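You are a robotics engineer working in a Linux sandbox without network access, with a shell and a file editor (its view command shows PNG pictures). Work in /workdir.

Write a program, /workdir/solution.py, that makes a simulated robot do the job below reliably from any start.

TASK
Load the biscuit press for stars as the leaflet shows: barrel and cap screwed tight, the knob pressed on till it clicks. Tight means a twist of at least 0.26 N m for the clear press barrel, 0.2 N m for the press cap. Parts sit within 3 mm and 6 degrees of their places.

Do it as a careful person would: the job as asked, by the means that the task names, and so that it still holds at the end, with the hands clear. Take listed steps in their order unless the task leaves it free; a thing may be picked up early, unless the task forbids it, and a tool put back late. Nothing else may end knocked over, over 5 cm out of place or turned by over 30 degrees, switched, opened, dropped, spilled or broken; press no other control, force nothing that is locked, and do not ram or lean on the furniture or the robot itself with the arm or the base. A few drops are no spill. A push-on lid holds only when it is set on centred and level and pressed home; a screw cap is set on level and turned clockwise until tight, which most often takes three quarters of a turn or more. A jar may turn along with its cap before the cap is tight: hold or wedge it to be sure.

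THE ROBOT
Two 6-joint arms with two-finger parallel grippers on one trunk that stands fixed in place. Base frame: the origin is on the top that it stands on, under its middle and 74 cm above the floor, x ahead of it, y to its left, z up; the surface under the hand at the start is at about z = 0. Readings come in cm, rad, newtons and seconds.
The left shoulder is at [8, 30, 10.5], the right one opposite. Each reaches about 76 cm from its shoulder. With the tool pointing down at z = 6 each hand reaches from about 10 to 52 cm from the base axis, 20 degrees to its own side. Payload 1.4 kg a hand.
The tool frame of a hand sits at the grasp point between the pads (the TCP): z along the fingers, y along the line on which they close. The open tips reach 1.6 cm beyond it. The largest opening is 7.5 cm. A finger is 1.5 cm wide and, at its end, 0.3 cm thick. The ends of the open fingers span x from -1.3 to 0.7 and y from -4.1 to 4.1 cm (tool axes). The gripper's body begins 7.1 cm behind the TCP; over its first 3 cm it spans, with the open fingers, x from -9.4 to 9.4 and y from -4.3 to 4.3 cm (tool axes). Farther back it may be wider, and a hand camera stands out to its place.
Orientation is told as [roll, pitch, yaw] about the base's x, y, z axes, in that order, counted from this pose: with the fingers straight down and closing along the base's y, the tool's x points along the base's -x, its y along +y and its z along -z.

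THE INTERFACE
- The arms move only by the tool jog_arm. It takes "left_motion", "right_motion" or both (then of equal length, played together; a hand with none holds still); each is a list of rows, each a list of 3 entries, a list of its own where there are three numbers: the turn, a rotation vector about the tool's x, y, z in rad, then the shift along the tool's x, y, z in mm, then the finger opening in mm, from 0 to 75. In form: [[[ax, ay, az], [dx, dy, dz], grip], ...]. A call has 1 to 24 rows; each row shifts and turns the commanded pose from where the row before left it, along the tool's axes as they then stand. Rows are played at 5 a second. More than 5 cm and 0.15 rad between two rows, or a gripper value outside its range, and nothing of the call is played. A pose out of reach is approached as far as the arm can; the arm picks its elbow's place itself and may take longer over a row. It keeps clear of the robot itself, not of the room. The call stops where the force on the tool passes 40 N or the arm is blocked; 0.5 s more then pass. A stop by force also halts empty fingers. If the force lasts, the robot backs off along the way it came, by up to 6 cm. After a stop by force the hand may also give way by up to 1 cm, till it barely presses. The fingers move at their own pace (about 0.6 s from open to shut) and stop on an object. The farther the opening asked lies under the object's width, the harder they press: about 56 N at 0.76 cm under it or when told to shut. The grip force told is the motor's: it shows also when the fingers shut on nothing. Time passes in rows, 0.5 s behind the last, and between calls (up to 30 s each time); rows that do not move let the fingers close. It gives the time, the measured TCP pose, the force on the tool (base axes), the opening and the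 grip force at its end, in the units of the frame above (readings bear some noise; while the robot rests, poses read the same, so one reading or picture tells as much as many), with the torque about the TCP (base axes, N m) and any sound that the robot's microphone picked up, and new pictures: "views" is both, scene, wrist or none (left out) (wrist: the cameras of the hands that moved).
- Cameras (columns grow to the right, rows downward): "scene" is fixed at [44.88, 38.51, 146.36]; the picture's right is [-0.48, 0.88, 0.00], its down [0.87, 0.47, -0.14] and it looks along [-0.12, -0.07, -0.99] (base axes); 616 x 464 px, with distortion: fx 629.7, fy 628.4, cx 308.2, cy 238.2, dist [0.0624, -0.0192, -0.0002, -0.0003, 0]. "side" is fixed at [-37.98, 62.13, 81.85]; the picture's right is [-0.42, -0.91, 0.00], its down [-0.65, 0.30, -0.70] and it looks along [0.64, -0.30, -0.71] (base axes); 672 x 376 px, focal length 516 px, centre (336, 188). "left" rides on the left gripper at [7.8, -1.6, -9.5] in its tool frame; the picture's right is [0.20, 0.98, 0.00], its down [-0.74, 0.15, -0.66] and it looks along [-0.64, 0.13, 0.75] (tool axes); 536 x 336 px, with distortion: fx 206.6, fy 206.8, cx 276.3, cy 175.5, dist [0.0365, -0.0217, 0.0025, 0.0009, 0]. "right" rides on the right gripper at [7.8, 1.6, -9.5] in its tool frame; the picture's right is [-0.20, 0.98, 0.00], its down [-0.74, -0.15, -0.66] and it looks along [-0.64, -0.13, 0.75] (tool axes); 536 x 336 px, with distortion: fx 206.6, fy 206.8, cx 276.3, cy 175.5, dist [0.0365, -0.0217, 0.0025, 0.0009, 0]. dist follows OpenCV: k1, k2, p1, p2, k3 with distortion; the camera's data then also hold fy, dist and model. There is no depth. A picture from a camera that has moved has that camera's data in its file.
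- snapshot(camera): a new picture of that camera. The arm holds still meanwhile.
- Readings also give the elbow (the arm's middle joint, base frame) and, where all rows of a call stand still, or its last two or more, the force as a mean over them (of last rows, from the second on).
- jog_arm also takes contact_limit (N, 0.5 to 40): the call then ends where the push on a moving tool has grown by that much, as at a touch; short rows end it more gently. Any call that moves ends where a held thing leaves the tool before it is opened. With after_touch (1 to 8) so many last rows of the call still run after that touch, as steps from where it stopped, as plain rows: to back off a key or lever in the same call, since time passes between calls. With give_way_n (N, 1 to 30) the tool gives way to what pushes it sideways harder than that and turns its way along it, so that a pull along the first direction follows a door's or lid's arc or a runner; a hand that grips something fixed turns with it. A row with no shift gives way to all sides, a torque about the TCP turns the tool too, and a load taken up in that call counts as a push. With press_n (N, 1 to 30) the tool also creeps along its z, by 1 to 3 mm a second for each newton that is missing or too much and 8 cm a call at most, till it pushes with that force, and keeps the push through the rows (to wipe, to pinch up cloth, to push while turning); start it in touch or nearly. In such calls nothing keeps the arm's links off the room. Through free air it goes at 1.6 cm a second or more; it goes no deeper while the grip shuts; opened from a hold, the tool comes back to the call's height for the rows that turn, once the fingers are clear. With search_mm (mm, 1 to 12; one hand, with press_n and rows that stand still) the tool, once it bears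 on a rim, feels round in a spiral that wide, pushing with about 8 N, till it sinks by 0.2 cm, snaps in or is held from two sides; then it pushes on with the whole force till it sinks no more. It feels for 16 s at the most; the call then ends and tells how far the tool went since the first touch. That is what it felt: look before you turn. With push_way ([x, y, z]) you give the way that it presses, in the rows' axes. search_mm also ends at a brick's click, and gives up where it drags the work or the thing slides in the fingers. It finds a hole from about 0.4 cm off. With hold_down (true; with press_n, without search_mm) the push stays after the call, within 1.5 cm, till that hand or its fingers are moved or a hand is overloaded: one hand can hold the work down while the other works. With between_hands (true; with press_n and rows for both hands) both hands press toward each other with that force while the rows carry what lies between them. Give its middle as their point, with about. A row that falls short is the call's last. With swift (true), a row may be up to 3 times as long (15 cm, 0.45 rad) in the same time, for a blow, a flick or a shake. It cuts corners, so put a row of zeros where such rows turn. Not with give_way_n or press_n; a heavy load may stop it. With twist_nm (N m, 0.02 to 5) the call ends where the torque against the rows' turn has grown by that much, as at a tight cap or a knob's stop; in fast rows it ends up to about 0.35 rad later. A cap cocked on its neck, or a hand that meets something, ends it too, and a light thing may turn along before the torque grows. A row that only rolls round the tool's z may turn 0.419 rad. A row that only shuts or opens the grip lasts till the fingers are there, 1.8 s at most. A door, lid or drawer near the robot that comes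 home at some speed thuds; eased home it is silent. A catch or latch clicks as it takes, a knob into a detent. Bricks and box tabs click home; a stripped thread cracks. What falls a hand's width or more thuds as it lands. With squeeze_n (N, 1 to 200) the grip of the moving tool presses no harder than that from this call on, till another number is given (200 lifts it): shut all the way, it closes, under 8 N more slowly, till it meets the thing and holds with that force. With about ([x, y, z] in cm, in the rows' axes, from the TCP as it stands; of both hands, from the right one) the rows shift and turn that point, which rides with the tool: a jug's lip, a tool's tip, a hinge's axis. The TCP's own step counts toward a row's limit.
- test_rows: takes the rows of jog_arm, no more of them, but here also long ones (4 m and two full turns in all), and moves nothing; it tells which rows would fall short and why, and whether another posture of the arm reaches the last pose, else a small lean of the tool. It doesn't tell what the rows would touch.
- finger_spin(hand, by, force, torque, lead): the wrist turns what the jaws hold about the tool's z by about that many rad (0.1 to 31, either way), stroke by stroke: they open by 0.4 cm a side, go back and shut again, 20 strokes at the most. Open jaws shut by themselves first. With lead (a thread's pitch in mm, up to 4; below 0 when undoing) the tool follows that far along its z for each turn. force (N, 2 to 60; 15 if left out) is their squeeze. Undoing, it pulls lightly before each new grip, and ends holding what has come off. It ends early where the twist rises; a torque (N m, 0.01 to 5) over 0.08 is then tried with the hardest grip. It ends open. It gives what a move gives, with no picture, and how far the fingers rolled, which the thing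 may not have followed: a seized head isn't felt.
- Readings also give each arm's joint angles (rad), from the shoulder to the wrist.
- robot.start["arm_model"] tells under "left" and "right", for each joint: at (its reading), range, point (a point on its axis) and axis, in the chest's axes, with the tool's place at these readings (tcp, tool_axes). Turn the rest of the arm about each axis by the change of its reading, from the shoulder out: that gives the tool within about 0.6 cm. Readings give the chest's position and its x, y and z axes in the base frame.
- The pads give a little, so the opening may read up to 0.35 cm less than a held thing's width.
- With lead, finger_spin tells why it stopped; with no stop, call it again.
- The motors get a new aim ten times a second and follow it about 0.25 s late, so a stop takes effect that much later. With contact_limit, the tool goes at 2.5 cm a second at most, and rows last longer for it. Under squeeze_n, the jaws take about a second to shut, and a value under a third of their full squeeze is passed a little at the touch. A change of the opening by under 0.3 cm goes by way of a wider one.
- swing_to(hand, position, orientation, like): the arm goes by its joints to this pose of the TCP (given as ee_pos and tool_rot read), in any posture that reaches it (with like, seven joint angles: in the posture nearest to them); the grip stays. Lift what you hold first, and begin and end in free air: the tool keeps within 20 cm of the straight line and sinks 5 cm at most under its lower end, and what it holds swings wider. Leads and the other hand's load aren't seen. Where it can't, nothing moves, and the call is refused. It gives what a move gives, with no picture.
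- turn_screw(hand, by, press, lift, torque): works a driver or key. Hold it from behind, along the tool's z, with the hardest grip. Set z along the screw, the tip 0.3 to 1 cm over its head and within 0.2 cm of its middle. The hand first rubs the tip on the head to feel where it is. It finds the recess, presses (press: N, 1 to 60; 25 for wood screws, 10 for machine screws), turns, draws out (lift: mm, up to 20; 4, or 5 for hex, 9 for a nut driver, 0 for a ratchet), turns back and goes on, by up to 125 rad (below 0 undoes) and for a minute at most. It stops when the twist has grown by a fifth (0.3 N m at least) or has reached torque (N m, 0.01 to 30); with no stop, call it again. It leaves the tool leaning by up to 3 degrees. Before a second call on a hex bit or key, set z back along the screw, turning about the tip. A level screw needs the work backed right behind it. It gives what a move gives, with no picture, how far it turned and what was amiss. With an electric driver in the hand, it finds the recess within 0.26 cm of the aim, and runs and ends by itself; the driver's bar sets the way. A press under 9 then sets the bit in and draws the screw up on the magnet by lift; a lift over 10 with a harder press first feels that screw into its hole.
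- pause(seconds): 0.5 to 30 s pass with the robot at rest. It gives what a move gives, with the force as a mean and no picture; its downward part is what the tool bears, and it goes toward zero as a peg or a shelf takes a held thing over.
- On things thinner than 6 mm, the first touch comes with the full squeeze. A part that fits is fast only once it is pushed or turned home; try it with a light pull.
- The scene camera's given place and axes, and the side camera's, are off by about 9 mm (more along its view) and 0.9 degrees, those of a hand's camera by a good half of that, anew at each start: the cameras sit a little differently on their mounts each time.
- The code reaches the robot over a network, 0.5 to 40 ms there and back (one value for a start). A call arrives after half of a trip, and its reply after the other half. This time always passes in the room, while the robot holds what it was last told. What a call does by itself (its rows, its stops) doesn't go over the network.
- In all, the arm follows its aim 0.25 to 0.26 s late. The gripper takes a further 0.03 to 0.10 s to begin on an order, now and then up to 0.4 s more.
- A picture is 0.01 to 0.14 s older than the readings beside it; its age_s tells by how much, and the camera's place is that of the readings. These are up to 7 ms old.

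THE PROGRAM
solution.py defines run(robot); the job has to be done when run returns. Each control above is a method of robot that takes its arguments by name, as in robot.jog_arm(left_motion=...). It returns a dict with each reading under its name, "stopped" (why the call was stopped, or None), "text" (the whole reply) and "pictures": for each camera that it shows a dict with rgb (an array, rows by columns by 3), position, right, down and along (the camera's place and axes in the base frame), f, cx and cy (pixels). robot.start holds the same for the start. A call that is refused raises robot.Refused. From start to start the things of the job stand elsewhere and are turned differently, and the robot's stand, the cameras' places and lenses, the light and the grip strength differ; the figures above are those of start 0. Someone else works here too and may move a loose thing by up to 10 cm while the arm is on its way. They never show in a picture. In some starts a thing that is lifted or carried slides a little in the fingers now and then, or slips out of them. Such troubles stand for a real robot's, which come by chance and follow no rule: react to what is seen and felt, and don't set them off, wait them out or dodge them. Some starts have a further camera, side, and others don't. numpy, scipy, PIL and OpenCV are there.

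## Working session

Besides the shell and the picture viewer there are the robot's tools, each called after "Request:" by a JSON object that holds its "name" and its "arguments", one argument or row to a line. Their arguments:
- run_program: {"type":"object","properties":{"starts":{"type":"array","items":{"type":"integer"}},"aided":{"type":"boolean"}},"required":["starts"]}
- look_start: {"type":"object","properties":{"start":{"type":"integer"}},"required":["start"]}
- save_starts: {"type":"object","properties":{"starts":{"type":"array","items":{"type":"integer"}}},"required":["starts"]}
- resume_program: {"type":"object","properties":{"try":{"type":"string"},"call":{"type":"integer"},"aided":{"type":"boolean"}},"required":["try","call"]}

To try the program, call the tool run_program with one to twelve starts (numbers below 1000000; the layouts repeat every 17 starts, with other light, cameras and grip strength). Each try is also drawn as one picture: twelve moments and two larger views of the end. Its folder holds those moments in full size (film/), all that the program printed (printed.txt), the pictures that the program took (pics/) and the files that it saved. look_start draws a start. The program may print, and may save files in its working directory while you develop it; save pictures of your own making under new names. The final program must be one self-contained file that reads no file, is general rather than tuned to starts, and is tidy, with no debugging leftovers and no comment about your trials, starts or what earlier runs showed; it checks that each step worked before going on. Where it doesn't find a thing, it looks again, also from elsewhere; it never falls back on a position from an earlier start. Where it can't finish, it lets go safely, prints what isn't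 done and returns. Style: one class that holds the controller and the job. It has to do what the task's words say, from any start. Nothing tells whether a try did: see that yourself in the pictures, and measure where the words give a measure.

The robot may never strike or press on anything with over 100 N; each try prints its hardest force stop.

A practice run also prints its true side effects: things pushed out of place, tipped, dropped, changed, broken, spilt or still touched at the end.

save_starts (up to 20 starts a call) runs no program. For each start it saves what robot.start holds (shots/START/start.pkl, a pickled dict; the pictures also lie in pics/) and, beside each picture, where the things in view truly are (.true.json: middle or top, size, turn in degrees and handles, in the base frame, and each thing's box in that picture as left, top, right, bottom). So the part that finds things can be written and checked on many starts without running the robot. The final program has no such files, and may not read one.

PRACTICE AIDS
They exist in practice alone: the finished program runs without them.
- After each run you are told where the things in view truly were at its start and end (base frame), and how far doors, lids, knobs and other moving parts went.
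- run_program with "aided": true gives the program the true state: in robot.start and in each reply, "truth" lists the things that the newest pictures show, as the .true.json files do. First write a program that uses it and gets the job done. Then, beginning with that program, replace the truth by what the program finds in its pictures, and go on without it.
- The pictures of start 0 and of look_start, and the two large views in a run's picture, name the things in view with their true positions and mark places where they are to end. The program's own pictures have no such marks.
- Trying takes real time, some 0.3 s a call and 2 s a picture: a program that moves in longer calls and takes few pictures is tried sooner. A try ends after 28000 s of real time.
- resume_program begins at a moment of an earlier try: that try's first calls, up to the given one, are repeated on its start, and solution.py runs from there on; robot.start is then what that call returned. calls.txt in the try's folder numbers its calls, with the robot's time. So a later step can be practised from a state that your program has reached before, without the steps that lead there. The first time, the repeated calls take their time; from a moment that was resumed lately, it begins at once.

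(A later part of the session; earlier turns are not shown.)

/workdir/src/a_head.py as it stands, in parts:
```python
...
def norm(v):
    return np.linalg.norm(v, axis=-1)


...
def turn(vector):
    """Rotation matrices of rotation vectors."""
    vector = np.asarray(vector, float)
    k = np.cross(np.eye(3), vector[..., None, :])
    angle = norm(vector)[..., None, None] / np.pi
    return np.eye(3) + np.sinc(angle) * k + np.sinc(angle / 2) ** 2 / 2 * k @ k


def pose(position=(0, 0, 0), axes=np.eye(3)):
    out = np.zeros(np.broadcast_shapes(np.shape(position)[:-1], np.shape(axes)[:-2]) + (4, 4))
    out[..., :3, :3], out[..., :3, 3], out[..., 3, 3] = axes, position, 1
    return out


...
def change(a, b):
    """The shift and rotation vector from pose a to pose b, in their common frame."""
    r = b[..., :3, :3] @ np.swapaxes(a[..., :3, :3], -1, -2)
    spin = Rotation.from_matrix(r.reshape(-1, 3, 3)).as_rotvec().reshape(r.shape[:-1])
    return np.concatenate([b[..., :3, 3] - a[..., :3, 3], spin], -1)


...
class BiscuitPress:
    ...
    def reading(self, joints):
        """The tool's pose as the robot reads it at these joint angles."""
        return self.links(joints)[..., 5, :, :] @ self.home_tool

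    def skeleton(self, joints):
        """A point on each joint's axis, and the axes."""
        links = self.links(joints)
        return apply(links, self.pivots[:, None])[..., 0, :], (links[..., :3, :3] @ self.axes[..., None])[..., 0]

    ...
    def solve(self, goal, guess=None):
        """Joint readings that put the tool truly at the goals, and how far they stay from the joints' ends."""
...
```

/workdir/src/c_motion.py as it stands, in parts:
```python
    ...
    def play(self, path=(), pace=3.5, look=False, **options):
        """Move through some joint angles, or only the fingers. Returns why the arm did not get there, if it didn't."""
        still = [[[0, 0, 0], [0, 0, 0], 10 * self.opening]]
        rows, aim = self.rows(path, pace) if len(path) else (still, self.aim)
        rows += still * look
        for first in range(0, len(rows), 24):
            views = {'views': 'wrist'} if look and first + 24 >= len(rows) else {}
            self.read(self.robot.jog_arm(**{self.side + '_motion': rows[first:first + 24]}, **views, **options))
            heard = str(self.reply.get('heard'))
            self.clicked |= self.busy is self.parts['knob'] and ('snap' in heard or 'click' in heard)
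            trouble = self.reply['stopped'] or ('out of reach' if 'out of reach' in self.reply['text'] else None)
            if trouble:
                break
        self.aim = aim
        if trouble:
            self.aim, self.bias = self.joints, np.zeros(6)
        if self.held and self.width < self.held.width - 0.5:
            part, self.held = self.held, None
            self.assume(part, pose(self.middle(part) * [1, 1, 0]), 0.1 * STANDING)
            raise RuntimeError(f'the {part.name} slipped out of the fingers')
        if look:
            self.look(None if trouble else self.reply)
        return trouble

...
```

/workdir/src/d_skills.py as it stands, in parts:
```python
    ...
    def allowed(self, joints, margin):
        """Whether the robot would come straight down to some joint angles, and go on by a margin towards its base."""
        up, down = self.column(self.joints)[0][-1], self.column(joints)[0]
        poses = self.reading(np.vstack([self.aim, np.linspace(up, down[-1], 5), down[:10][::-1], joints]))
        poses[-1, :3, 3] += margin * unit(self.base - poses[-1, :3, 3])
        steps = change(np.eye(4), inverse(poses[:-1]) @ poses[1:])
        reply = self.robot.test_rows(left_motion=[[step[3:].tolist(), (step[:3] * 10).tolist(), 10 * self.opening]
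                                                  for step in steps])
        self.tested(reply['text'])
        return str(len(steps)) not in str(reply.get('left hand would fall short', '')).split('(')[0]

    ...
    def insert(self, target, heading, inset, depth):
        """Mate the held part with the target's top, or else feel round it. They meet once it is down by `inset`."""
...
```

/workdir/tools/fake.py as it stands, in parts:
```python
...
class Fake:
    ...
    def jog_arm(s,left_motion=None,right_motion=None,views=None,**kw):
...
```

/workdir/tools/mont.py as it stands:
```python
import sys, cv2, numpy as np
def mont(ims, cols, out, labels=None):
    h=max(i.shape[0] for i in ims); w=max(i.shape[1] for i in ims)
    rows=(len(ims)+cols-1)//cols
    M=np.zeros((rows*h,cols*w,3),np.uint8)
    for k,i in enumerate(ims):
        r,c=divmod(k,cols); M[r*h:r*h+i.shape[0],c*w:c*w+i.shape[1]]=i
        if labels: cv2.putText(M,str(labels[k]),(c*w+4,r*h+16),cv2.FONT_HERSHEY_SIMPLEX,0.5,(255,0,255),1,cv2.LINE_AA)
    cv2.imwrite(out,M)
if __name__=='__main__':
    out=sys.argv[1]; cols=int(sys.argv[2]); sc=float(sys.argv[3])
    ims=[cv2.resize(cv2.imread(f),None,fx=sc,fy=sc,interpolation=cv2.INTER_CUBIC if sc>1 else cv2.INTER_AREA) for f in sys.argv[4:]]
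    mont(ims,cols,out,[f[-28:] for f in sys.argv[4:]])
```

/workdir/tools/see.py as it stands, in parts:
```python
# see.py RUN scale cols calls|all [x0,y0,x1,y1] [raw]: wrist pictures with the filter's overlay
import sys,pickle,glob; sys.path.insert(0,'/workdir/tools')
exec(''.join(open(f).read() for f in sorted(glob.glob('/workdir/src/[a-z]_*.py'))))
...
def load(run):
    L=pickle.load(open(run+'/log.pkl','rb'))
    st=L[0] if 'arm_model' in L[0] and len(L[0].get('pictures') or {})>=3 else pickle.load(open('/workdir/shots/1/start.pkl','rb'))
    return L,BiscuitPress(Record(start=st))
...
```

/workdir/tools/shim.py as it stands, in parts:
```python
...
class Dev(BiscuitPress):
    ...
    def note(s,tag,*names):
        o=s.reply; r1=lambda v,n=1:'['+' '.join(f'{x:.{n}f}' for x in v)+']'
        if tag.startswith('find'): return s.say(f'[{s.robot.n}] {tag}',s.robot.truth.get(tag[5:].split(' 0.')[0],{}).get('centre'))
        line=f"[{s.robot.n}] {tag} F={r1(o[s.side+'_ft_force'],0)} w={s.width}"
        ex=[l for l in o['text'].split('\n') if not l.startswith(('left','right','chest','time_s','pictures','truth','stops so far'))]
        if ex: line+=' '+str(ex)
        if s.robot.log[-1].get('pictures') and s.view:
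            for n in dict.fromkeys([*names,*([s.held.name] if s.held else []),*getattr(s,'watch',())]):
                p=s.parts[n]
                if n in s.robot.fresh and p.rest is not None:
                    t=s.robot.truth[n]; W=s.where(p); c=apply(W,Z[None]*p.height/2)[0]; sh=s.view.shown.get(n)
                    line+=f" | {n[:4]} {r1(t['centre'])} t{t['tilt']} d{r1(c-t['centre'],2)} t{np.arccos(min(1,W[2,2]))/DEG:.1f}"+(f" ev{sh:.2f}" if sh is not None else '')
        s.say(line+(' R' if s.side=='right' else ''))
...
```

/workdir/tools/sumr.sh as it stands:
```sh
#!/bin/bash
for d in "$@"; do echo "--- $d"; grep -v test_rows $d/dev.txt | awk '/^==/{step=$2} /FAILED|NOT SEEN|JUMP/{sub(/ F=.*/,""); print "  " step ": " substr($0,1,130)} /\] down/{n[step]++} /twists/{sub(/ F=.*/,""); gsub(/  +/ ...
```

Request:
{"name": "resume_program", "arguments": {
  "try": "035_start207",
  "call": 481,
  "aided": true
}}

```text
start 207: the program ran to its end; ended at 712 s after 1 calls; force stops 0; side effects: none; picture: runs/038_start207/film.png
truly, at the start (base frame, cm): press foot middle [30.0, 12.9, 1.6], turned -160.0 degrees; star disc middle [50.6, 18.0, 2.0], turned 175.0 degrees; sealing ring middle [51.9, 32.7, 2.0], turned 175.0 degrees; roll of chilled dough middle [60.0, 32.7, 4.5], turned 75.0 degrees; plunger middle [18.0, 36.5, 5.0], turned 176.0 degrees; brass stop sleeve middle [15.1, 22.8, 1.1], turned -166.0 degrees; clear press barrel middle [35.5, 30.4, 5.5], turned -6.0 degrees; press cap middle [7.6, 16.1, 1.4], turned 8.0 degrees; palm knob middle [21.6, 28.2, 1.7], turned -177.0 degrees; clover disc middle [51.2, 25.4, 2.0], turned 175.0 degrees; disc rest middle [50.9, 21.7, 0.9], turned 85.0 degrees; leaflet middle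 [44.6, -9.7, 13.3], turned -170.0 degrees; ribbon disc middle [49.9, 10.6, 2.0], turned 175.0 degrees; dough dish middle [63.0, 15.5, 0.5], turned -180.0 degrees
truly, at the end (base frame, cm): press foot middle [27.2, 14.1, 3.6], turned 164.0 degrees; roll of chilled dough middle [28.5, 18.8, 3.2], turned -17.0 degrees; plunger middle [31.2, 28.7, 2.7], turned -32.0 degrees; brass stop sleeve middle [31.6, 35.6, 1.0], turned 163.0 degrees; clear press barrel middle [28.9, 20.1, 3.3], turned -10.0 degrees; press cap middle [30.4, 25.6, 3.0], turned -19.0 degrees; palm knob middle [21.6, 28.2, 1.7], turned -177.0 degrees; clover disc middle [51.3, 24.9, 2.0], turned 177.0 degrees; disc rest middle [50.9, 21.7, 0.9], turned 85.0 degrees; ribbon disc middle [49.9, 10.6, 2.0], turned 175.0 degrees; leaflet middle [44.6, -9.7, 13.3], turned -170.0 degrees; dough dish middle [63.0, 15.5, 0.5], turned -180.0 degrees
time_s: 712.3
left_ee_pos: [22.09, 26.68, 5.99]
left_tool_rot: [0.026, -0.424, 0.394]
left_ft_force: [0.7, -1.0, 0.4]
left_wrist_torque: [0.02, 0.0, 0.02]
left_grip_width: 6.65
left_grasp_force: 0.0
left_joint angles: [0.339, -0.599, 0.0, 2.501, 0.932, 1.869, 0.691]
left_elbow: [-6.07, 34.15, 32.15]
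left joints allow a turn about the tool's z of: [0.349, -1.222]
heard: thud
press foot [27.3, 14.0, 3.6] 93
roll of chilled dough [28.5, 18.8, 3.2] 93
plunger [31.2, 28.7, 2.7] 93
brass stop sleeve [31.6, 35.6, 1.0] 90
clear press barrel [28.9, 20.1, 3.3] 93
press cap [30.4, 25.6, 3.0] 93
palm knob [21.6, 28.2, 1.7] 0
clover disc [51.3, 24.9, 2.0] 0
disc rest [50.9, 21.7, 0.9] 0
```

Request:
{"name": "resume_program", "arguments": {
  "try": "035_start207",
  "call": 393,
  "aided": true
}}

```text
start 207: the program ran to its end; ended at 592 s after 1 calls; force stops 0; side effects: dp sleeve is still touched; picture: runs/039_start207/film.png
truly, at the start (base frame, cm): press foot middle [30.0, 12.9, 1.6], turned -160.0 degrees; star disc middle [50.6, 18.0, 2.0], turned 175.0 degrees; sealing ring middle [51.9, 32.7, 2.0], turned 175.0 degrees; roll of chilled dough middle [60.0, 32.7, 4.5], turned 75.0 degrees; plunger middle [18.0, 36.5, 5.0], turned 176.0 degrees; brass stop sleeve middle [15.1, 22.8, 1.1], turned -166.0 degrees; clear press barrel middle [35.5, 30.4, 5.5], turned -6.0 degrees; press cap middle [7.6, 16.1, 1.4], turned 8.0 degrees; palm knob middle [21.6, 28.2, 1.7], turned -177.0 degrees; clover disc middle [51.2, 25.4, 2.0], turned 175.0 degrees; disc rest middle [50.9, 21.7, 0.9], turned 85.0 degrees; leaflet middle [44.6, -9.7, 13.3], turned -170.0 degrees; ribbon disc middle [49.9, 10.6, 2.0], turned 175.0 degrees; dough dish middle [63.0, 15.5, 0.5], turned -180.0 degrees
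truly, at the end (base frame, cm): press foot middle [32.8, 21.1, 3.6], turned -51.0 degrees; star disc middle [32.9, 21.2, 3.6], turned -54.0 degrees; sealing ring middle [33.2, 21.5, 3.5], turned 128.0 degrees; roll of chilled dough middle [36.8, 23.9, 3.2], turned 126.0 degrees; plunger middle [45.3, 29.7, 2.7], turned 124.0 degrees; brass stop sleeve middle [35.0, 32.0, 1.2], turned -151.0 degrees; clear press barrel middle [37.9, 24.7, 3.2], turned -60.0 degrees; press cap middle [42.7, 27.9, 2.9], turned 125.0 degrees; palm knob middle [21.6, 28.2, 1.7], turned -177.0 degrees; clover disc middle [51.2, 25.4, 2.0], turned 175.0 degrees; disc rest middle [50.9, 21.7, 0.9], turned 85.0 degrees; ribbon disc middle [49.9, 10.6, 2.0], turned 175.0 degrees; dough dish middle [63.0, 15.5, 0.5], turned -180.0 degrees; leaflet middle [44.6, -9.7, 13.3], turned -170.0 degrees
time_s: 592.4
left_ee_pos: [34.82, 32.0, 2.51]
left_tool_rot: [0.03, -0.07, 0.098]
left_ft_force: [1.9, -1.2, 11.9]
left_wrist_torque: [-0.07, -0.01, 0.02]
left_grip_width: 1.86
left_grasp_force: 51.9
left_joint angles: [-0.058, 0.237, 0.0, 1.953, 0.881, 1.604, 0.042]
left_elbow: [14.23, 30.35, 36.05]
left joints allow a turn about the tool's z of: [2.094, -2.094]
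heard: thud
press foot [32.8, 21.1, 3.6] 93
star disc [32.9, 21.2, 3.6] 93
sealing ring [33.2, 21.5, 3.5] 93
roll of chilled dough [36.8, 23.9, 3.2] 93
plunger [45.3, 29.7, 2.7] 93
brass stop sleeve [35.0, 32.0, 1.2] 4
clear press barrel [37.9, 24.7, 3.2] 93
press cap [42.7, 27.9, 2.9] 93
palm knob [21.6, 28.2, 1.7] 0
```

```bash
cd /workdir; cat > tools/aim.py <<'E'
# aim.py RUN...: integrated command against the measured joints
import sys; sys.path.insert(0,'/workdir/tools')
from see import *
np.set_printoptions(precision=3,suppress=True,linewidth=220)
for run in sys.argv[1:]:
    L,B=load(run); q=B.joints; T=B.reading(q); out=[]; texts={}
    for i,o in enumerate(L):
        if o['call']!='jog_arm' or 'left_motion' not in o['kw']: continue
        for r,d,g in o['kw']['left_motion']: T=T@pose(np.array(d)/10,turn(r))
        q=np.array(o['left_joint angles'])[JOINTS]; M=B.reading(q)
        ex=[l for l in o['text'].split('\n') if not l.startswith(('left_','right','chest','time_s','pictures','truth','stops so far','hardest press','left joints allow','heard'))]
        for e in ex: texts.setdefault(e[:150],[]).append(i)
        if o['stopped'] or 'out of reach' in o['text']: T=M
        c=change(M,T); out.append((i,*c[:3],norm(c[3:]),len(o['kw']['left_motion'])))
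    out=np.array(out); long=out[out[:,5]>8]
    print(run); print('  travel ends:',' '.join('%d:%.1f'%(r[0],norm(r[1:4])) for r in long if norm(r[1:4])>0.9))
    for k,v in texts.items(): print('   ',v[:6],k)
E
python3 tools/aim.py runs/036_* runs/034_* runs/033_*
```

```text
runs/036_start205
  travel ends: 123:1.9 133:2.3 142:2.4 151:2.4 161:2.4 170:2.5 177:0.9 207:1.0 285:2.0 296:1.9 305:2.1 314:2.2 323:2.1 334:2.2 342:1.7
runs/036_start206
  travel ends: 134:2.0 142:2.0 151:2.1 160:2.1 169:2.2 178:2.2 239:1.0
    [224] stopped in row 3 (left hand): the held thing left the tool; the commanded pose is now the measured one
    [275] stopped in row 12 (left hand): the held thing left the tool; the commanded pose is now the measured one
runs/036_start207
  travel ends: 119:2.1 129:2.3 139:2.3 149:2.3 162:2.3 173:2.5 180:1.0 204:0.9 307:1.9 318:2.0 329:2.1 341:2.1 353:2.0 365:2.0 383:2.1
    [82] stopped in row 8 (left hand): the held thing left the tool; the commanded pose is now the measured one
runs/036_start212
  travel ends: 148:1.7 156:2.0 165:2.1 177:2.1 186:2.0 196:2.2 342:2.0 353:1.7 362:1.7 374:1.8 383:1.7 394:1.8 405:2.8 412:1.6
    [32] stopped in row 20 (left hand): the held thing left the tool; the commanded pose is now the measured one
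    [258, 273] stopped in row 8 (left hand): the held thing left the tool; the commanded pose is now the measured one
    [482] stopped in row 13 (left hand): the held thing left the tool; the commanded pose is now the measured one
runs/034_start10
  travel ends: 101:1.7 111:1.7 119:1.6 130:1.6 139:1.6 160:2.0 180:1.0 298:1.9 307:1.6 316:1.7 327:1.7 336:1.7 347:1.8 360:2.7
runs/034_start11
  travel ends: 54:1.5 124:1.5 133:1.6 143:1.5 152:1.6 162:1.6 171:1.6 180:2.4 187:1.0 210:1.2 297:2.0 306:1.7 317:1.7 326:1.7 337:1.7 345:1.7 354:1.7 364:2.3 447:0.9
runs/034_start12
  travel ends: 97:1.3 105:1.4 114:1.5 123:1.4 132:1.4 142:1.6 150:1.0 251:1.6 259:1.5 268:1.4 275:1.4 284:1.5 295:1.4 304:1.8 311:1.9
runs/034_start13
  travel ends: 113:2.1 122:2.1 132:2.3 141:2.3 152:2.3 162:2.7 279:2.3 289:2.1 299:2.2 309:2.1 317:2.1 327:2.1 336:3.0 343:2.1
runs/034_start14
  travel ends: 111:2.2 121:2.5 131:2.4 140:2.3 151:2.4 160:2.5 303:2.1 314:1.9 323:2.1 333:1.9 343:2.0 355:2.1 365:2.8 372:2.1
runs/034_start15
  travel ends: 126:1.7 134:1.8 144:2.0 153:2.0 164:2.0 173:2.3 272:1.9 279:1.8 287:1.8 295:1.7 304:1.8 312:1.8 321:2.5 328:1.8 377:1.2
runs/034_start16
  travel ends: 36:1.0 116:1.5 126:1.7 135:1.7 144:1.8 155:1.8 164:1.9 266:1.9 275:1.6 282:1.5 290:1.6 298:1.5 306:1.6 315:2.2 322:1.5
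runs/034_start34
  travel ends: 151:1.4 159:1.5 168:1.7 178:1.7 188:1.6 198:1.7 206:1.1 322:1.8 332:1.6 342:1.5 351:1.5 361:1.5 370:1.6 380:2.0 387:1.9
runs/033_start0
  travel ends: 159:1.5 168:1.6 178:1.5 188:1.5 198:1.7 208:1.6 216:1.3 323:1.6 331:1.5 341:1.5 352:1.6 360:1.5 370:1.6 379:2.5 386:1.7
    [32] stopped in row 4 (left hand): the held thing left the tool; the commanded pose is now the measured one
runs/033_start2
  travel ends: 131:2.0 139:2.1 150:2.2 160:2.1 169:2.2 179:2.2 195:1.1 218:1.2 227:1.1 330:2.2 338:2.1 346:2.0 354:2.1 363:2.1 372:2.1 380:2.3 387:1.7
    [422] stopped in row 12 (left hand): the held thing left the tool; the commanded pose is now the measured one
    [435] stopped in row 4 (left hand): the held thing left the tool; the commanded pose is now the measured one
runs/033_start4
  travel ends: 57:1.0 116:1.8 124:1.8 135:1.8 143:1.8 151:1.8 159:1.8 174:2.3 287:2.1 295:1.8 304:1.8 311:1.7 318:1.9 326:1.8 334:1.8 342:2.5
runs/033_start5
  travel ends: 101:1.6 111:2.0 120:1.9 129:2.0 138:2.0 148:2.2 242:1.9 250:1.6 258:1.8 268:1.8 277:1.9 288:1.8 299:2.8
runs/033_start6
  travel ends: 95:2.1 103:2.4 112:2.4 121:2.4 130:2.4 139:2.6 253:1.8 262:1.7 271:1.9 281:2.0 292:2.0 302:2.1 319:2.2
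runs/033_start7
  travel ends: 148:1.9 156:1.9 165:1.8 174:2.0 185:1.9 196:1.9 213:1.0 324:2.4 332:2.1 339:2.1 346:2.1 353:2.1 360:2.1 367:2.1 374:2.7 381:1.4
runs/033_start8
  travel ends: 109:1.6 118:1.9 128:2.0 140:1.9 149:1.9 158:2.1 275:1.8 285:1.6 293:1.6 301:1.6 310:1.7 319:1.6 328:2.7 335:1.9
runs/033_start9
  travel ends: 4:1.0 105:1.4 117:2.1 126:2.0 135:1.8 144:1.8 154:2.0 161:1.0 260:1.7 268:1.7 277:1.8 287:1.8 296:1.8 305:1.8 322:2.1
```

```bash
cd /workdir; cat > solution.py <<'E'
def run(robot):
    print('\n'.join(l for l in robot.start['text'].split('\n') if not l.startswith(('right','chest','truth'))))
    print(robot.jog_arm(left_motion=[[[0,0,0],[0,0,5],47.5]])['text'][:1500])
E
```

```text
(no output)
```

Request:
{"name": "resume_program", "arguments": {
  "try": "035_start207",
  "call": 386
}}

```text
start 207: the program ran to its end; ended at 584 s after 1 calls; force stops 0; side effects: none; picture: runs/040_start207/film.png
truly, at the start (base frame, cm): press foot middle [30.0, 12.9, 1.6], turned -160.0 degrees; star disc middle [50.6, 18.0, 2.0], turned 175.0 degrees; sealing ring middle [51.9, 32.7, 2.0], turned 175.0 degrees; roll of chilled dough middle [60.0, 32.7, 4.5], turned 75.0 degrees; plunger middle [18.0, 36.5, 5.0], turned 176.0 degrees; brass stop sleeve middle [15.1, 22.8, 1.1], turned -166.0 degrees; clear press barrel middle [35.5, 30.4, 5.5], turned -6.0 degrees; press cap middle [7.6, 16.1, 1.4], turned 8.0 degrees; palm knob middle [21.6, 28.2, 1.7], turned -177.0 degrees; clover disc middle [51.2, 25.4, 2.0], turned 175.0 degrees; disc rest middle [50.9, 21.7, 0.9], turned 85.0 degrees; leaflet middle [44.6, -9.7, 13.3], turned -170.0 degrees; ribbon disc middle [49.9, 10.6, 2.0], turned 175.0 degrees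; dough dish middle [63.0, 15.5, 0.5], turned -180.0 degrees
truly, at the end (base frame, cm): press foot middle [29.1, 18.5, 1.6], turned -114.0 degrees; star disc middle [29.1, 18.4, 1.8], turned -86.0 degrees; sealing ring middle [29.1, 18.5, 2.2], turned 71.0 degrees; roll of chilled dough middle [29.1, 18.6, 6.5], turned 88.0 degrees; plunger middle [29.1, 18.5, 15.9], turned 137.0 degrees; brass stop sleeve middle [15.1, 22.8, 1.1], turned -166.0 degrees; clear press barrel middle [29.1, 18.5, 7.9], turned -7.0 degrees; press cap middle [29.1, 18.5, 13.6], turned 108.0 degrees; palm knob middle [21.6, 28.2, 1.7], turned -177.0 degrees; disc rest middle [50.9, 21.7, 0.9], turned 85.0 degrees; clover disc middle [51.2, 25.4, 2.0], turned 175.0 degrees; ribbon disc middle [49.9, 10.6, 2.0], turned 175.0 degrees; copper kettle middle [-23.0, 6.5, 4.5], turned -165.0 degrees; leaflet middle [44.6, -9.7, 13.3], turned -170.0 degrees
time_s: 583.2
left_ee_pos: [14.35, 21.7, 2.16]
left_tool_rot: [-0.061, -0.108, -0.211]
left_ft_force: [0.8, -0.5, 0.2]
left_wrist_torque: [0.02, 0.01, 0.01]
left_grip_width: 4.72
left_grasp_force: 0.0
left_joint angles: [0.614, -0.545, 0.0, 2.621, 0.942, 1.557, 0.401]
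left_elbow: [-3.57, 36.55, 32.95]
left joints allow a turn about the tool's z of: [0.0, -0.349]
time_s: 583.9
left_ee_pos: [14.35, 21.7, 2.16]
left_tool_rot: [-0.061, -0.108, -0.211]
left_ft_force: [0.2, 0.0, 0.4]
left_wrist_torque: [0.02, 0.01, 0.0]
left_grip_width: 4.72
left_grasp_force: 0.1
left_joint angles: [0.614, -0.545, 0.0, 2.621, 0.942, 1.557, 0.401]
left_elbow: [-3.57, 36.55, 32.95]
left hand out of reach, approached as far as the arm can: row 1 (row 1: the arm would meet the robot's body; short by 0.5 cm and 0.0 rad)
right_ee_pos: [49.27, -31.64, 44.36]
right_tool_rot: [-1.621, -1.122, 1.639]
right_ft_force: [-0.6, -0.7, -0.9]
right_wrist_torque: [-0.01, 0.0, -0.02]
right_grip_width: 7.45
right_grasp_force: 0.1
right_joint angles: [-0.003, -0.204, 0.0, 1.545, 0.208, 1.545, -0.449]
right_elbow: [2.62, -29.97, 36.32]
left joints allow a turn about the tool's z of: [0.0, -0.349]
chest position: [-0.0, 0.0, 10.52]
chest axes: [[1.0, 0.0, 0.0], [0.0, 1.0, 0.0], [0.0, 0.0, 1.0]]
```

```bash
cd /workdir; cat > tools/aim2.py <<'E'
import sys; sys.path.insert(0,'/workdir/tools')
from see import *
np.set_printoptions(precision=4,suppress=True,linewidth=220)
for run in sys.argv[1:]:
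    L,B=load(run); q=B.joints; T=B.reading(q); D=[];TQ=[];I=[]; a=q
    for i,o in enumerate(L):
        if o['call']!='jog_arm' or 'left_motion' not in o['kw']: continue
        for r,d,g in o['kw']['left_motion']: T=T@pose(np.array(d)/10,turn(r))
        q=np.array(o['left_joint angles'])[JOINTS]; M=B.reading(q)
        if o['stopped'] or 'out of reach' in o['text']: T=M; continue
        B.limits[2,0]=0; a=B.solve(T,q)[0]; P,A=B.skeleton(q)
        F=np.array(o['left_ft_force']); tq=np.cross(A,M[:3,3]-P)@F+A@np.array(o['left_wrist_torque'])*100
        D.append(a-q); TQ.append(tq); I.append(i)
    D=np.array(D);TQ=np.array(TQ)
    k=np.array([np.polyfit(TQ[:,j],D[:,j],1) for j in range(6)])
    res=D-(TQ*k[:,0]+k[:,1]); res0=D+TQ/STIFFNESS
    print(run,'K',(-1/k[:,0]/100).round(1),'off',k[:,1],'\n   sd',res.std(0),'raw sd',D.std(0),'\n   fixedK mean',res0.mean(0),'sd',res0.std(0),'max',abs(res0).max(0),np.array(I)[abs(res0).argmax(0)])
E
python3 tools/aim2.py runs/036_* runs/034_start1[0-3] runs/033_start[07]
```

```text
runs/036_start205 K [425.6  71.2  84.2 122.2  80.8  10. ] off [-0.0001 -0.002   0.004  -0.0036 -0.0031 -0.0009] 
   sd [0.0046 0.0089 0.009  0.0125 0.0071 0.0065] raw sd [0.0046 0.0145 0.0134 0.0126 0.0072 0.0119] 
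   fixedK mean [-0.0001 -0.0016  0.0039 -0.0046 -0.0032 -0.0009] sd [0.0049 0.009  0.009  0.0253 0.011  0.0065] max [0.0295 0.0353 0.034  0.0806 0.0399 0.0241] [421  62  62 204 186 421]
runs/036_start206 K [ 144.4   80.6   73.3 -273.8 -733.2   10.2] off [ 0.0018 -0.0012 -0.0007 -0.0031  0.0001 -0.0011] 
   sd [0.0059 0.0104 0.0068 0.0079 0.0061 0.0066] raw sd [0.0061 0.0149 0.012  0.008  0.0061 0.0115] 
   fixedK mean [ 0.0017 -0.0012 -0.0005 -0.0014  0.0002 -0.0011] sd [0.0061 0.0104 0.0069 0.0281 0.0121 0.0066] max [0.0388 0.0274 0.0206 0.1055 0.0444 0.0251] [344 283 287 219 332 331]
runs/036_start207 K [136.3  69.4  85.   85.7  82.3  11.4] off [ 0.0063  0.0038 -0.0015 -0.0019  0.0002  0.006 ] 
   sd [0.0071 0.009  0.0073 0.0122 0.0055 0.0081] raw sd [0.0072 0.0149 0.0122 0.0125 0.0057 0.0122] 
   fixedK mean [ 0.0062  0.0041 -0.0017 -0.003   0.0006  0.0062] sd [0.0072 0.0091 0.0074 0.0243 0.0112 0.0082] max [0.0311 0.0243 0.0355 0.0913 0.0449 0.0415] [489 135 204 205 353 417]
runs/036_start212 K [189.5  75.7  85.5  81.1  66.1   9.7] off [ 0.0022 -0.0031  0.005  -0.0044 -0.0005  0.0046] 
   sd [0.0071 0.0083 0.0082 0.0126 0.007  0.0085] raw sd [0.0072 0.012  0.0125 0.0129 0.0072 0.0129] 
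   fixedK mean [ 0.0023 -0.0029  0.0049 -0.0047 -0.002   0.0046] sd [0.0072 0.0083 0.0082 0.0234 0.0114 0.0085] max [0.0409 0.0278 0.0494 0.0953 0.0438 0.0303] [262  38  36   5 320 262]
runs/034_start10 K [505.2  74.8  80.3 343.   41.4   9. ] off [ 0.0058 -0.0022 -0.0005  0.0012 -0.0006  0.0036] 
   sd [0.0061 0.008  0.0075 0.0112 0.0072 0.0075] raw sd [0.0061 0.0133 0.0132 0.0113 0.0077 0.0147] 
   fixedK mean [ 0.0057 -0.002  -0.0005  0.0029 -0.0011  0.0034] sd [0.0064 0.008  0.0075 0.0237 0.0111 0.0076] max [0.0374 0.0298 0.022  0.0697 0.0357 0.0343] [398 208  23 208 376 398]
runs/034_start11 K [142.9  76.1  79.1  66.1  35.1  12. ] off [ 0.0081  0.0033 -0.005  -0.0038  0.0031  0.0075] 
   sd [0.0081 0.0079 0.0072 0.0131 0.0073 0.0095] raw sd [0.0082 0.0136 0.0127 0.0137 0.008  0.0126] 
   fixedK mean [ 0.0081  0.0034 -0.005  -0.0004  0.0021  0.0078] sd [0.0082 0.0079 0.0072 0.0263 0.011  0.0096] max [0.0441 0.0265 0.0335 0.0834 0.0398 0.0497] [439 410  54  48  41 444]
runs/034_start12 K [200.5  66.6  90.9 229.2  98.    9.5] off [ 0.0009 -0.0055  0.0081 -0.0095  0.0007 -0.0018] 
   sd [0.0047 0.0085 0.0085 0.0104 0.0071 0.0062] raw sd [0.0047 0.0136 0.0122 0.0104 0.0072 0.0136] 
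   fixedK mean [ 0.0007 -0.005   0.0078 -0.0073  0.0019 -0.0019] sd [0.0048 0.0087 0.0086 0.0245 0.0122 0.0062] max [0.0155 0.0287 0.0316 0.0762 0.0405 0.0219] [363 348 321   5 124 329]
runs/034_start13 K [ 284.    75.3   81.2 1136.3   73.3    9.2] off [-0.003   0.0006 -0.0045  0.0015 -0.0005 -0.0048] 
   sd [0.0045 0.0088 0.0077 0.0117 0.008  0.0065] raw sd [0.0046 0.0161 0.0135 0.0117 0.0081 0.0143] 
   fixedK mean [-0.0031  0.0009 -0.0046  0.0019 -0.0011 -0.005 ] sd [0.0049 0.0088 0.0077 0.0281 0.0124 0.0065] max [0.0251 0.032  0.0392 0.0953 0.0343 0.0291] [250 256 256   4 356 179]
runs/033_start0 K [-312.6   72.9   85.8  127.9   51.9    8.9] off [-0.01   -0.001  -0.0008 -0.0023 -0.0055 -0.0084] 
   sd [0.0079 0.0082 0.0067 0.0105 0.0101 0.0078] raw sd [0.0079 0.0122 0.0115 0.0106 0.0103 0.0146] 
   fixedK mean [-0.0105 -0.0008 -0.001  -0.0024 -0.005  -0.0087] sd [0.0083 0.0083 0.0067 0.0218 0.0132 0.0079] max [0.0433 0.028  0.025  0.0635 0.0597 0.0368] [392 416  93 254 398 298]
runs/033_start7 K [174.2  76.3  80.9 168.7  57.9   9.4] off [ 0.0022  0.0002 -0.0002 -0.0049  0.0001 -0.0041] 
   sd [0.0046 0.0082 0.0065 0.0101 0.0075 0.0061] raw sd [0.0047 0.015  0.012  0.0102 0.0078 0.0133] 
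   fixedK mean [ 0.0022  0.0004 -0.0002 -0.0055 -0.0002 -0.0042] sd [0.0048 0.0083 0.0065 0.0262 0.0115 0.0061] max [0.0195 0.0209 0.0263 0.081  0.0354 0.0268] [245  25  51 239 395 394]
```

```bash
cd /workdir; cat > tools/aim3.py <<'E'
import sys; sys.path.insert(0,'/workdir/tools')
from see import *
np.set_printoptions(precision=2,suppress=True,linewidth=220)
ALL=[]
for run in sys.argv[1:]:
    L,B=load(run); q=B.joints; T=B.reading(q); B.limits[2,0]=0; E=[]
    for i,o in enumerate(L):
        if o['call']!='jog_arm' or 'left_motion' not in o['kw']: continue
        T0,q0=T,q
        for r,d,g in o['kw']['left_motion']: T=T@pose(np.array(d)/10,turn(r))
        q=np.array(o['left_joint angles'])[JOINTS]; M=B.reading(q)
        if o['stopped'] or 'out of reach' in o['text']: T=M; continue
        if norm(T[:3,3]-T0[:3,3])>9 and len(o['kw']['left_motion'])<24:
            a0=B.solve(T0,q0)[0]; row=[]
            for m in (9,0.015,0.008,0.003,0):
                S=B.reading(q0+np.clip(a0-q0,-FRICTION-m,FRICTION+m))@inverse(T0)@T
                row.append(change(S,M)[:3])
            E.append(row)
    E=np.array(E); ALL.append(E)
    print(run,len(E),'rms',np.sqrt((E**2).sum(-1).mean(0)),'max',norm(E).max(0),'zmin',E[...,2].min(0))
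E=np.vstack(ALL); print('rms',np.sqrt((E**2).sum(-1).mean(0)),'zmean',E[...,2].mean(0),'zsd',E[...,2].std(0))
E
python3 tools/aim3.py runs/036_* runs/034_start1[0-6] runs/033_start[0247]
```

```text
runs/036_start205 32 rms [0.54 0.57 0.57 0.57 0.58] max [1.68 1.66 1.65 1.67 1.67] zmin [-1.49 -1.37 -1.25 -1.16 -1.13]
runs/036_start206 52 rms [0.47 0.49 0.48 0.49 0.52] max [0.96 1.01 1.09 1.16 1.24] zmin [-0.81 -0.81 -0.77 -0.83 -0.87]
runs/036_start207 34 rms [0.59 0.61 0.59 0.58 0.58] max [2.07 2.07 1.96 1.87 1.81] zmin [-1.73 -1.73 -1.61 -1.51 -1.44]
runs/036_start212 46 rms [0.53 0.57 0.55 0.53 0.53] max [1.57 1.57 1.45 1.33 1.25] zmin [-1.46 -1.46 -1.34 -1.21 -1.13]
runs/034_start10 36 rms [0.55 0.59 0.57 0.54 0.52] max [1.81 1.74 1.57 1.46 1.38] zmin [-1.66 -1.58 -1.41 -1.29 -1.19]
runs/034_start11 30 rms [0.75 0.74 0.74 0.73 0.72] max [1.85 1.69 1.55 1.47 1.44] zmin [-1.61 -1.46 -1.31 -1.2  -1.23]
runs/034_start12 29 rms [0.55 0.61 0.6  0.59 0.58] max [1.86 1.86 1.85 1.82 1.8 ] zmin [-1.65 -1.65 -1.64 -1.55 -1.5 ]
runs/034_start13 29 rms [0.57 0.67 0.65 0.63 0.63] max [2.07 2.05 1.94 1.84 1.77] zmin [-1.92 -1.89 -1.78 -1.66 -1.56]
runs/034_start14 32 rms [0.59 0.64 0.65 0.64 0.63] max [2.05 1.83 1.7  1.61 1.56] zmin [-1.73 -1.49 -1.36 -1.26 -1.21]
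runs/034_start15 30 rms [0.58 0.62 0.62 0.62 0.63] max [1.76 1.71 1.57 1.47 1.41] zmin [-1.62 -1.57 -1.43 -1.33 -1.27]
runs/034_start16 30 rms [0.5  0.58 0.59 0.61 0.61] max [1.48 1.48 1.48 1.42 1.33] zmin [-1.41 -1.41 -1.41 -1.36 -1.26]
runs/033_start0 37 rms [0.52 0.54 0.53 0.52 0.53] max [1.69 1.69 1.61 1.49 1.43] zmin [-1.57 -1.57 -1.49 -1.37 -1.31]
runs/033_start2 38 rms [0.57 0.6  0.61 0.62 0.64] max [1.67 1.66 1.64 1.65 1.65] zmin [-1.41 -1.38 -1.26 -1.34 -1.36]
runs/033_start4 41 rms [0.55 0.57 0.55 0.54 0.54] max [1.82 1.78 1.65 1.56 1.5 ] zmin [-1.48 -1.45 -1.31 -1.22 -1.18]
runs/033_start7 32 rms [0.54 0.67 0.67 0.67 0.67] max [1.38 1.75 1.75 1.67 1.65] zmin [-1.1  -1.1  -1.1  -1.05 -0.97]
rms [0.56 0.6  0.59 0.59 0.59] zmean [-0.06 -0.06 -0.05 -0.02  0.02] zsd [0.43 0.44 0.44 0.43 0.44]
```

```bash
cd /workdir; python3 tools/mont.py out/m1.png 6 0.48 runs/035_start205/pics/{421,422,424,426,428,431,432,435,440,442,443,448}_left.png runs/035_start206/pics/{390,392,394,396,398,400,402,404,406,408,409,412}_left.png runs/035_start208/pics/{437,440,442,444,446,448,450,452,455,457,459,461}_left.png
```

```text
(no output)
```

View /workdir/out/m1.png

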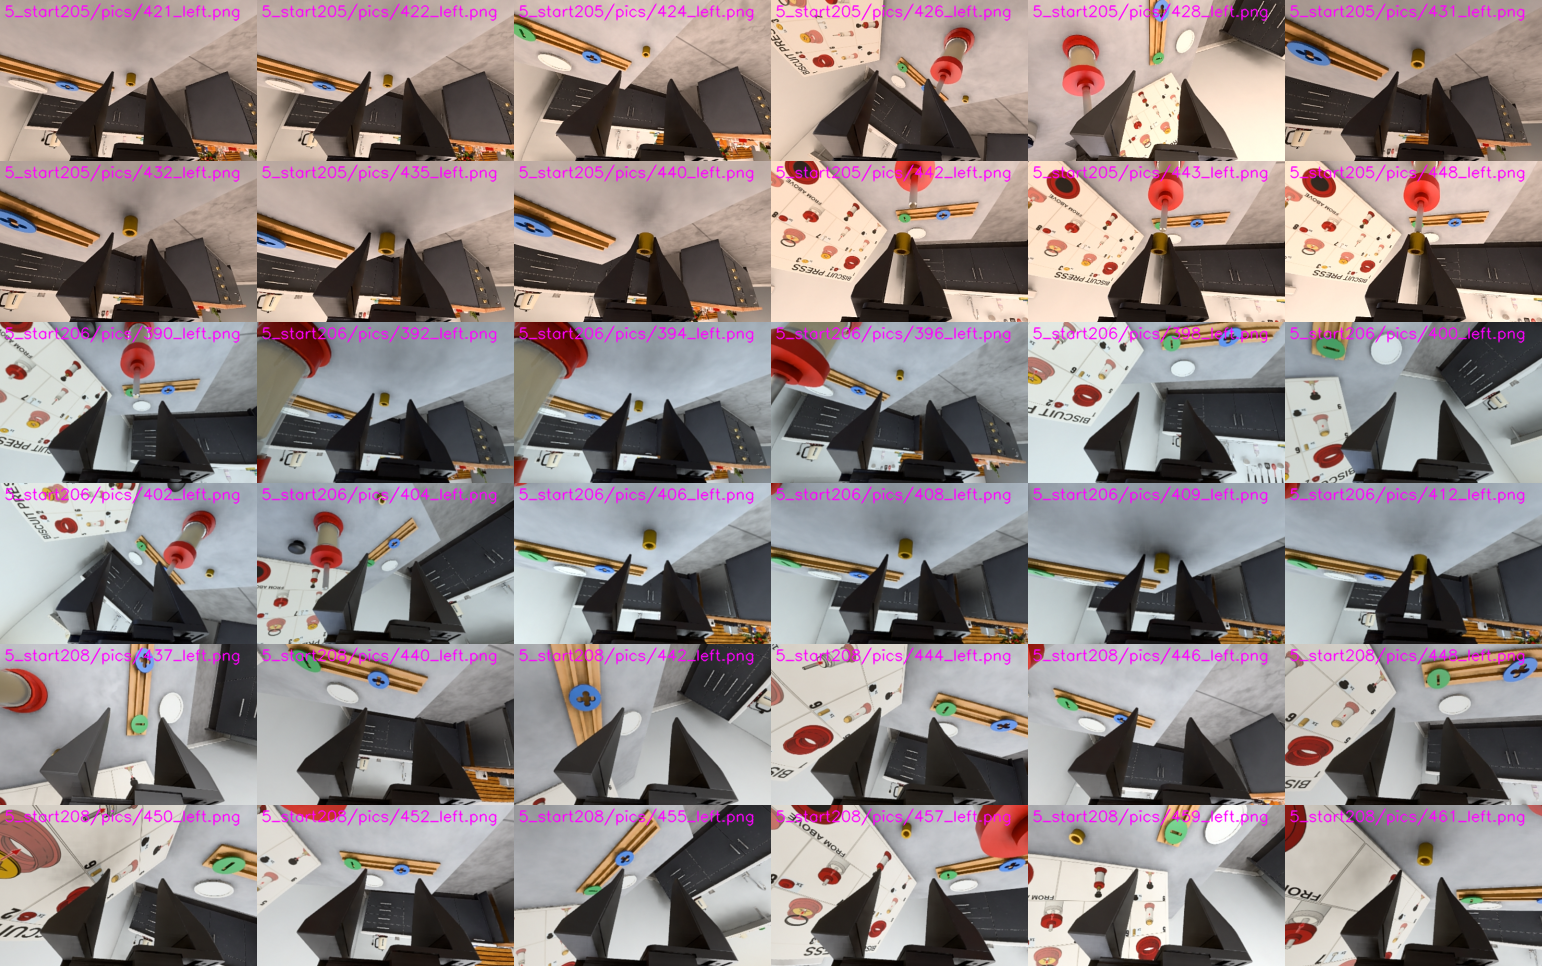

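```bash
cd /workdir; python3 tools/see.py runs/036_start212 1 3 501,519,488,492,507,516; cp out/m.png out/m1.png;  python3 tools/see.py runs/036_start212 2.2 3 100,101,107,112,118 160,20,380,200; cp out/m.png out/m2.png; sed -n '/== ring/,/== barrel /p' runs/036_start212/dev.txt | cut -c1-200;  sed -n '/== ring/,/== barrel /p' runs/036_start206/dev.txt | cut -c1-200
```

```text
== ring after call 78 t=133.4
[90] picked F=[-1 -0 0] w=4.85 | ring [51.9 30.9 4.4] t1 d[0.40 0.03 0.09] t0.5 ev0.83 | foot [20.6 11.9 1.6] t0 d[0.68 -0.52 -0.02] t0.0
[92] aside F=[0 -0 0] w=4.85 | ring [22.3 9.5 6.0] t1 d[0.63 -0.53 0.02] t0.6 ev0.89 | foot [20.6 11.9 1.6] t0 d[0.69 -0.51 -0.02] t0.0 ev0.71
[98] lined F=[1 -1 -0] w=4.85 | ring [20.8 11.8 4.3] t2 d[0.57 -0.54 0.05] t1.9 ev0.82 | foot [20.6 11.9 1.6] t0 d[0.68 -0.52 -0.02] t0.0 ev0.66
[101] left F=[-0 -2 -0] w=6.44 | ring [20.7 11.8 2.8] t13 d[0.63 -0.46 -0.33] t2.4 ev0.65 | foot [20.6 11.9 1.6] t0 d[0.68 -0.52 -0.02] t0.0 ev0.75
[101] FAILED the ring does not lie flat in the foot F=[-0 -2 -0] w=6.44 | foot [20.6 11.9 1.6] t0 d[0.68 -0.52 -0.02] t0.0 ev0.75
[103] find foot 0.65 [21.31 11.37  1.6 ] [20.6, 11.9, 1.6]
[103] find ring 0.58 [21.29 11.41  3.11] [20.7, 11.8, 2.8]
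[112] FAILED the ring does not lie flat in the foot F=[1 0 -0] w=6.54 | foot [20.6 11.9 1.6] t0 d[0.74 -0.52 -0.00] t0.0 ev0.74
[114] find foot 0.66 [21.31 11.34  1.6 ] [20.6, 11.9, 1.6]
[114] find ring 0.54 [21.34 11.33  3.05] [20.7, 11.8, 2.8]
== barrel after call 123 t=194.8
== ring after call 71 t=126.6
[84] picked F=[-1 -0 -0] w=4.91 | ring [51.3 35.0 4.4] t2 d[0.10 -0.10 0.03] t0.9 ev0.87 | foot [36.7 32.2 1.6] t0 d[0.05 -0.10 -0.02] t0.0 ev0.76
[86] aside F=[3 0 1] w=4.91 | ring [39.5 32.6 5.9] t1 d[0.05 -0.13 0.10] t0.7 ev0.89 | foot [36.7 32.2 1.6] t0 d[0.04 -0.07 -0.02] t0.0 ev0.71
[91] lined F=[-0 0 1] w=4.91 | ring [36.8 32.2 4.0] t1 d[0.00 -0.05 0.12] t1.4 ev0.81 | foot [36.7 32.2 1.6] t0 d[0.05 -0.06 -0.02] t0.0 ev0.65
[95] left F=[1 1 -0] w=6.48 | ring [36.9 32.2 2.9] t17 d[-0.03 -0.02 -0.44] t1.6 ev0.61 | foot [36.7 32.2 1.6] t0 d[0.04 -0.03 -0.02] t0.0 ev0.66
[95] FAILED the ring does not lie flat in the foot F=[1 1 -0] w=6.48 | foot [36.7 32.2 1.6] t0 d[0.04 -0.03 -0.02] t0.0 ev0.66
[97] find foot 0.61 [36.8 32.1  1.6] [36.7, 32.2, 1.6]
[97] find ring 0.67 [36.82 32.09  3.14] [36.9, 32.2, 2.9]
== barrel after call 110 t=172.7
```

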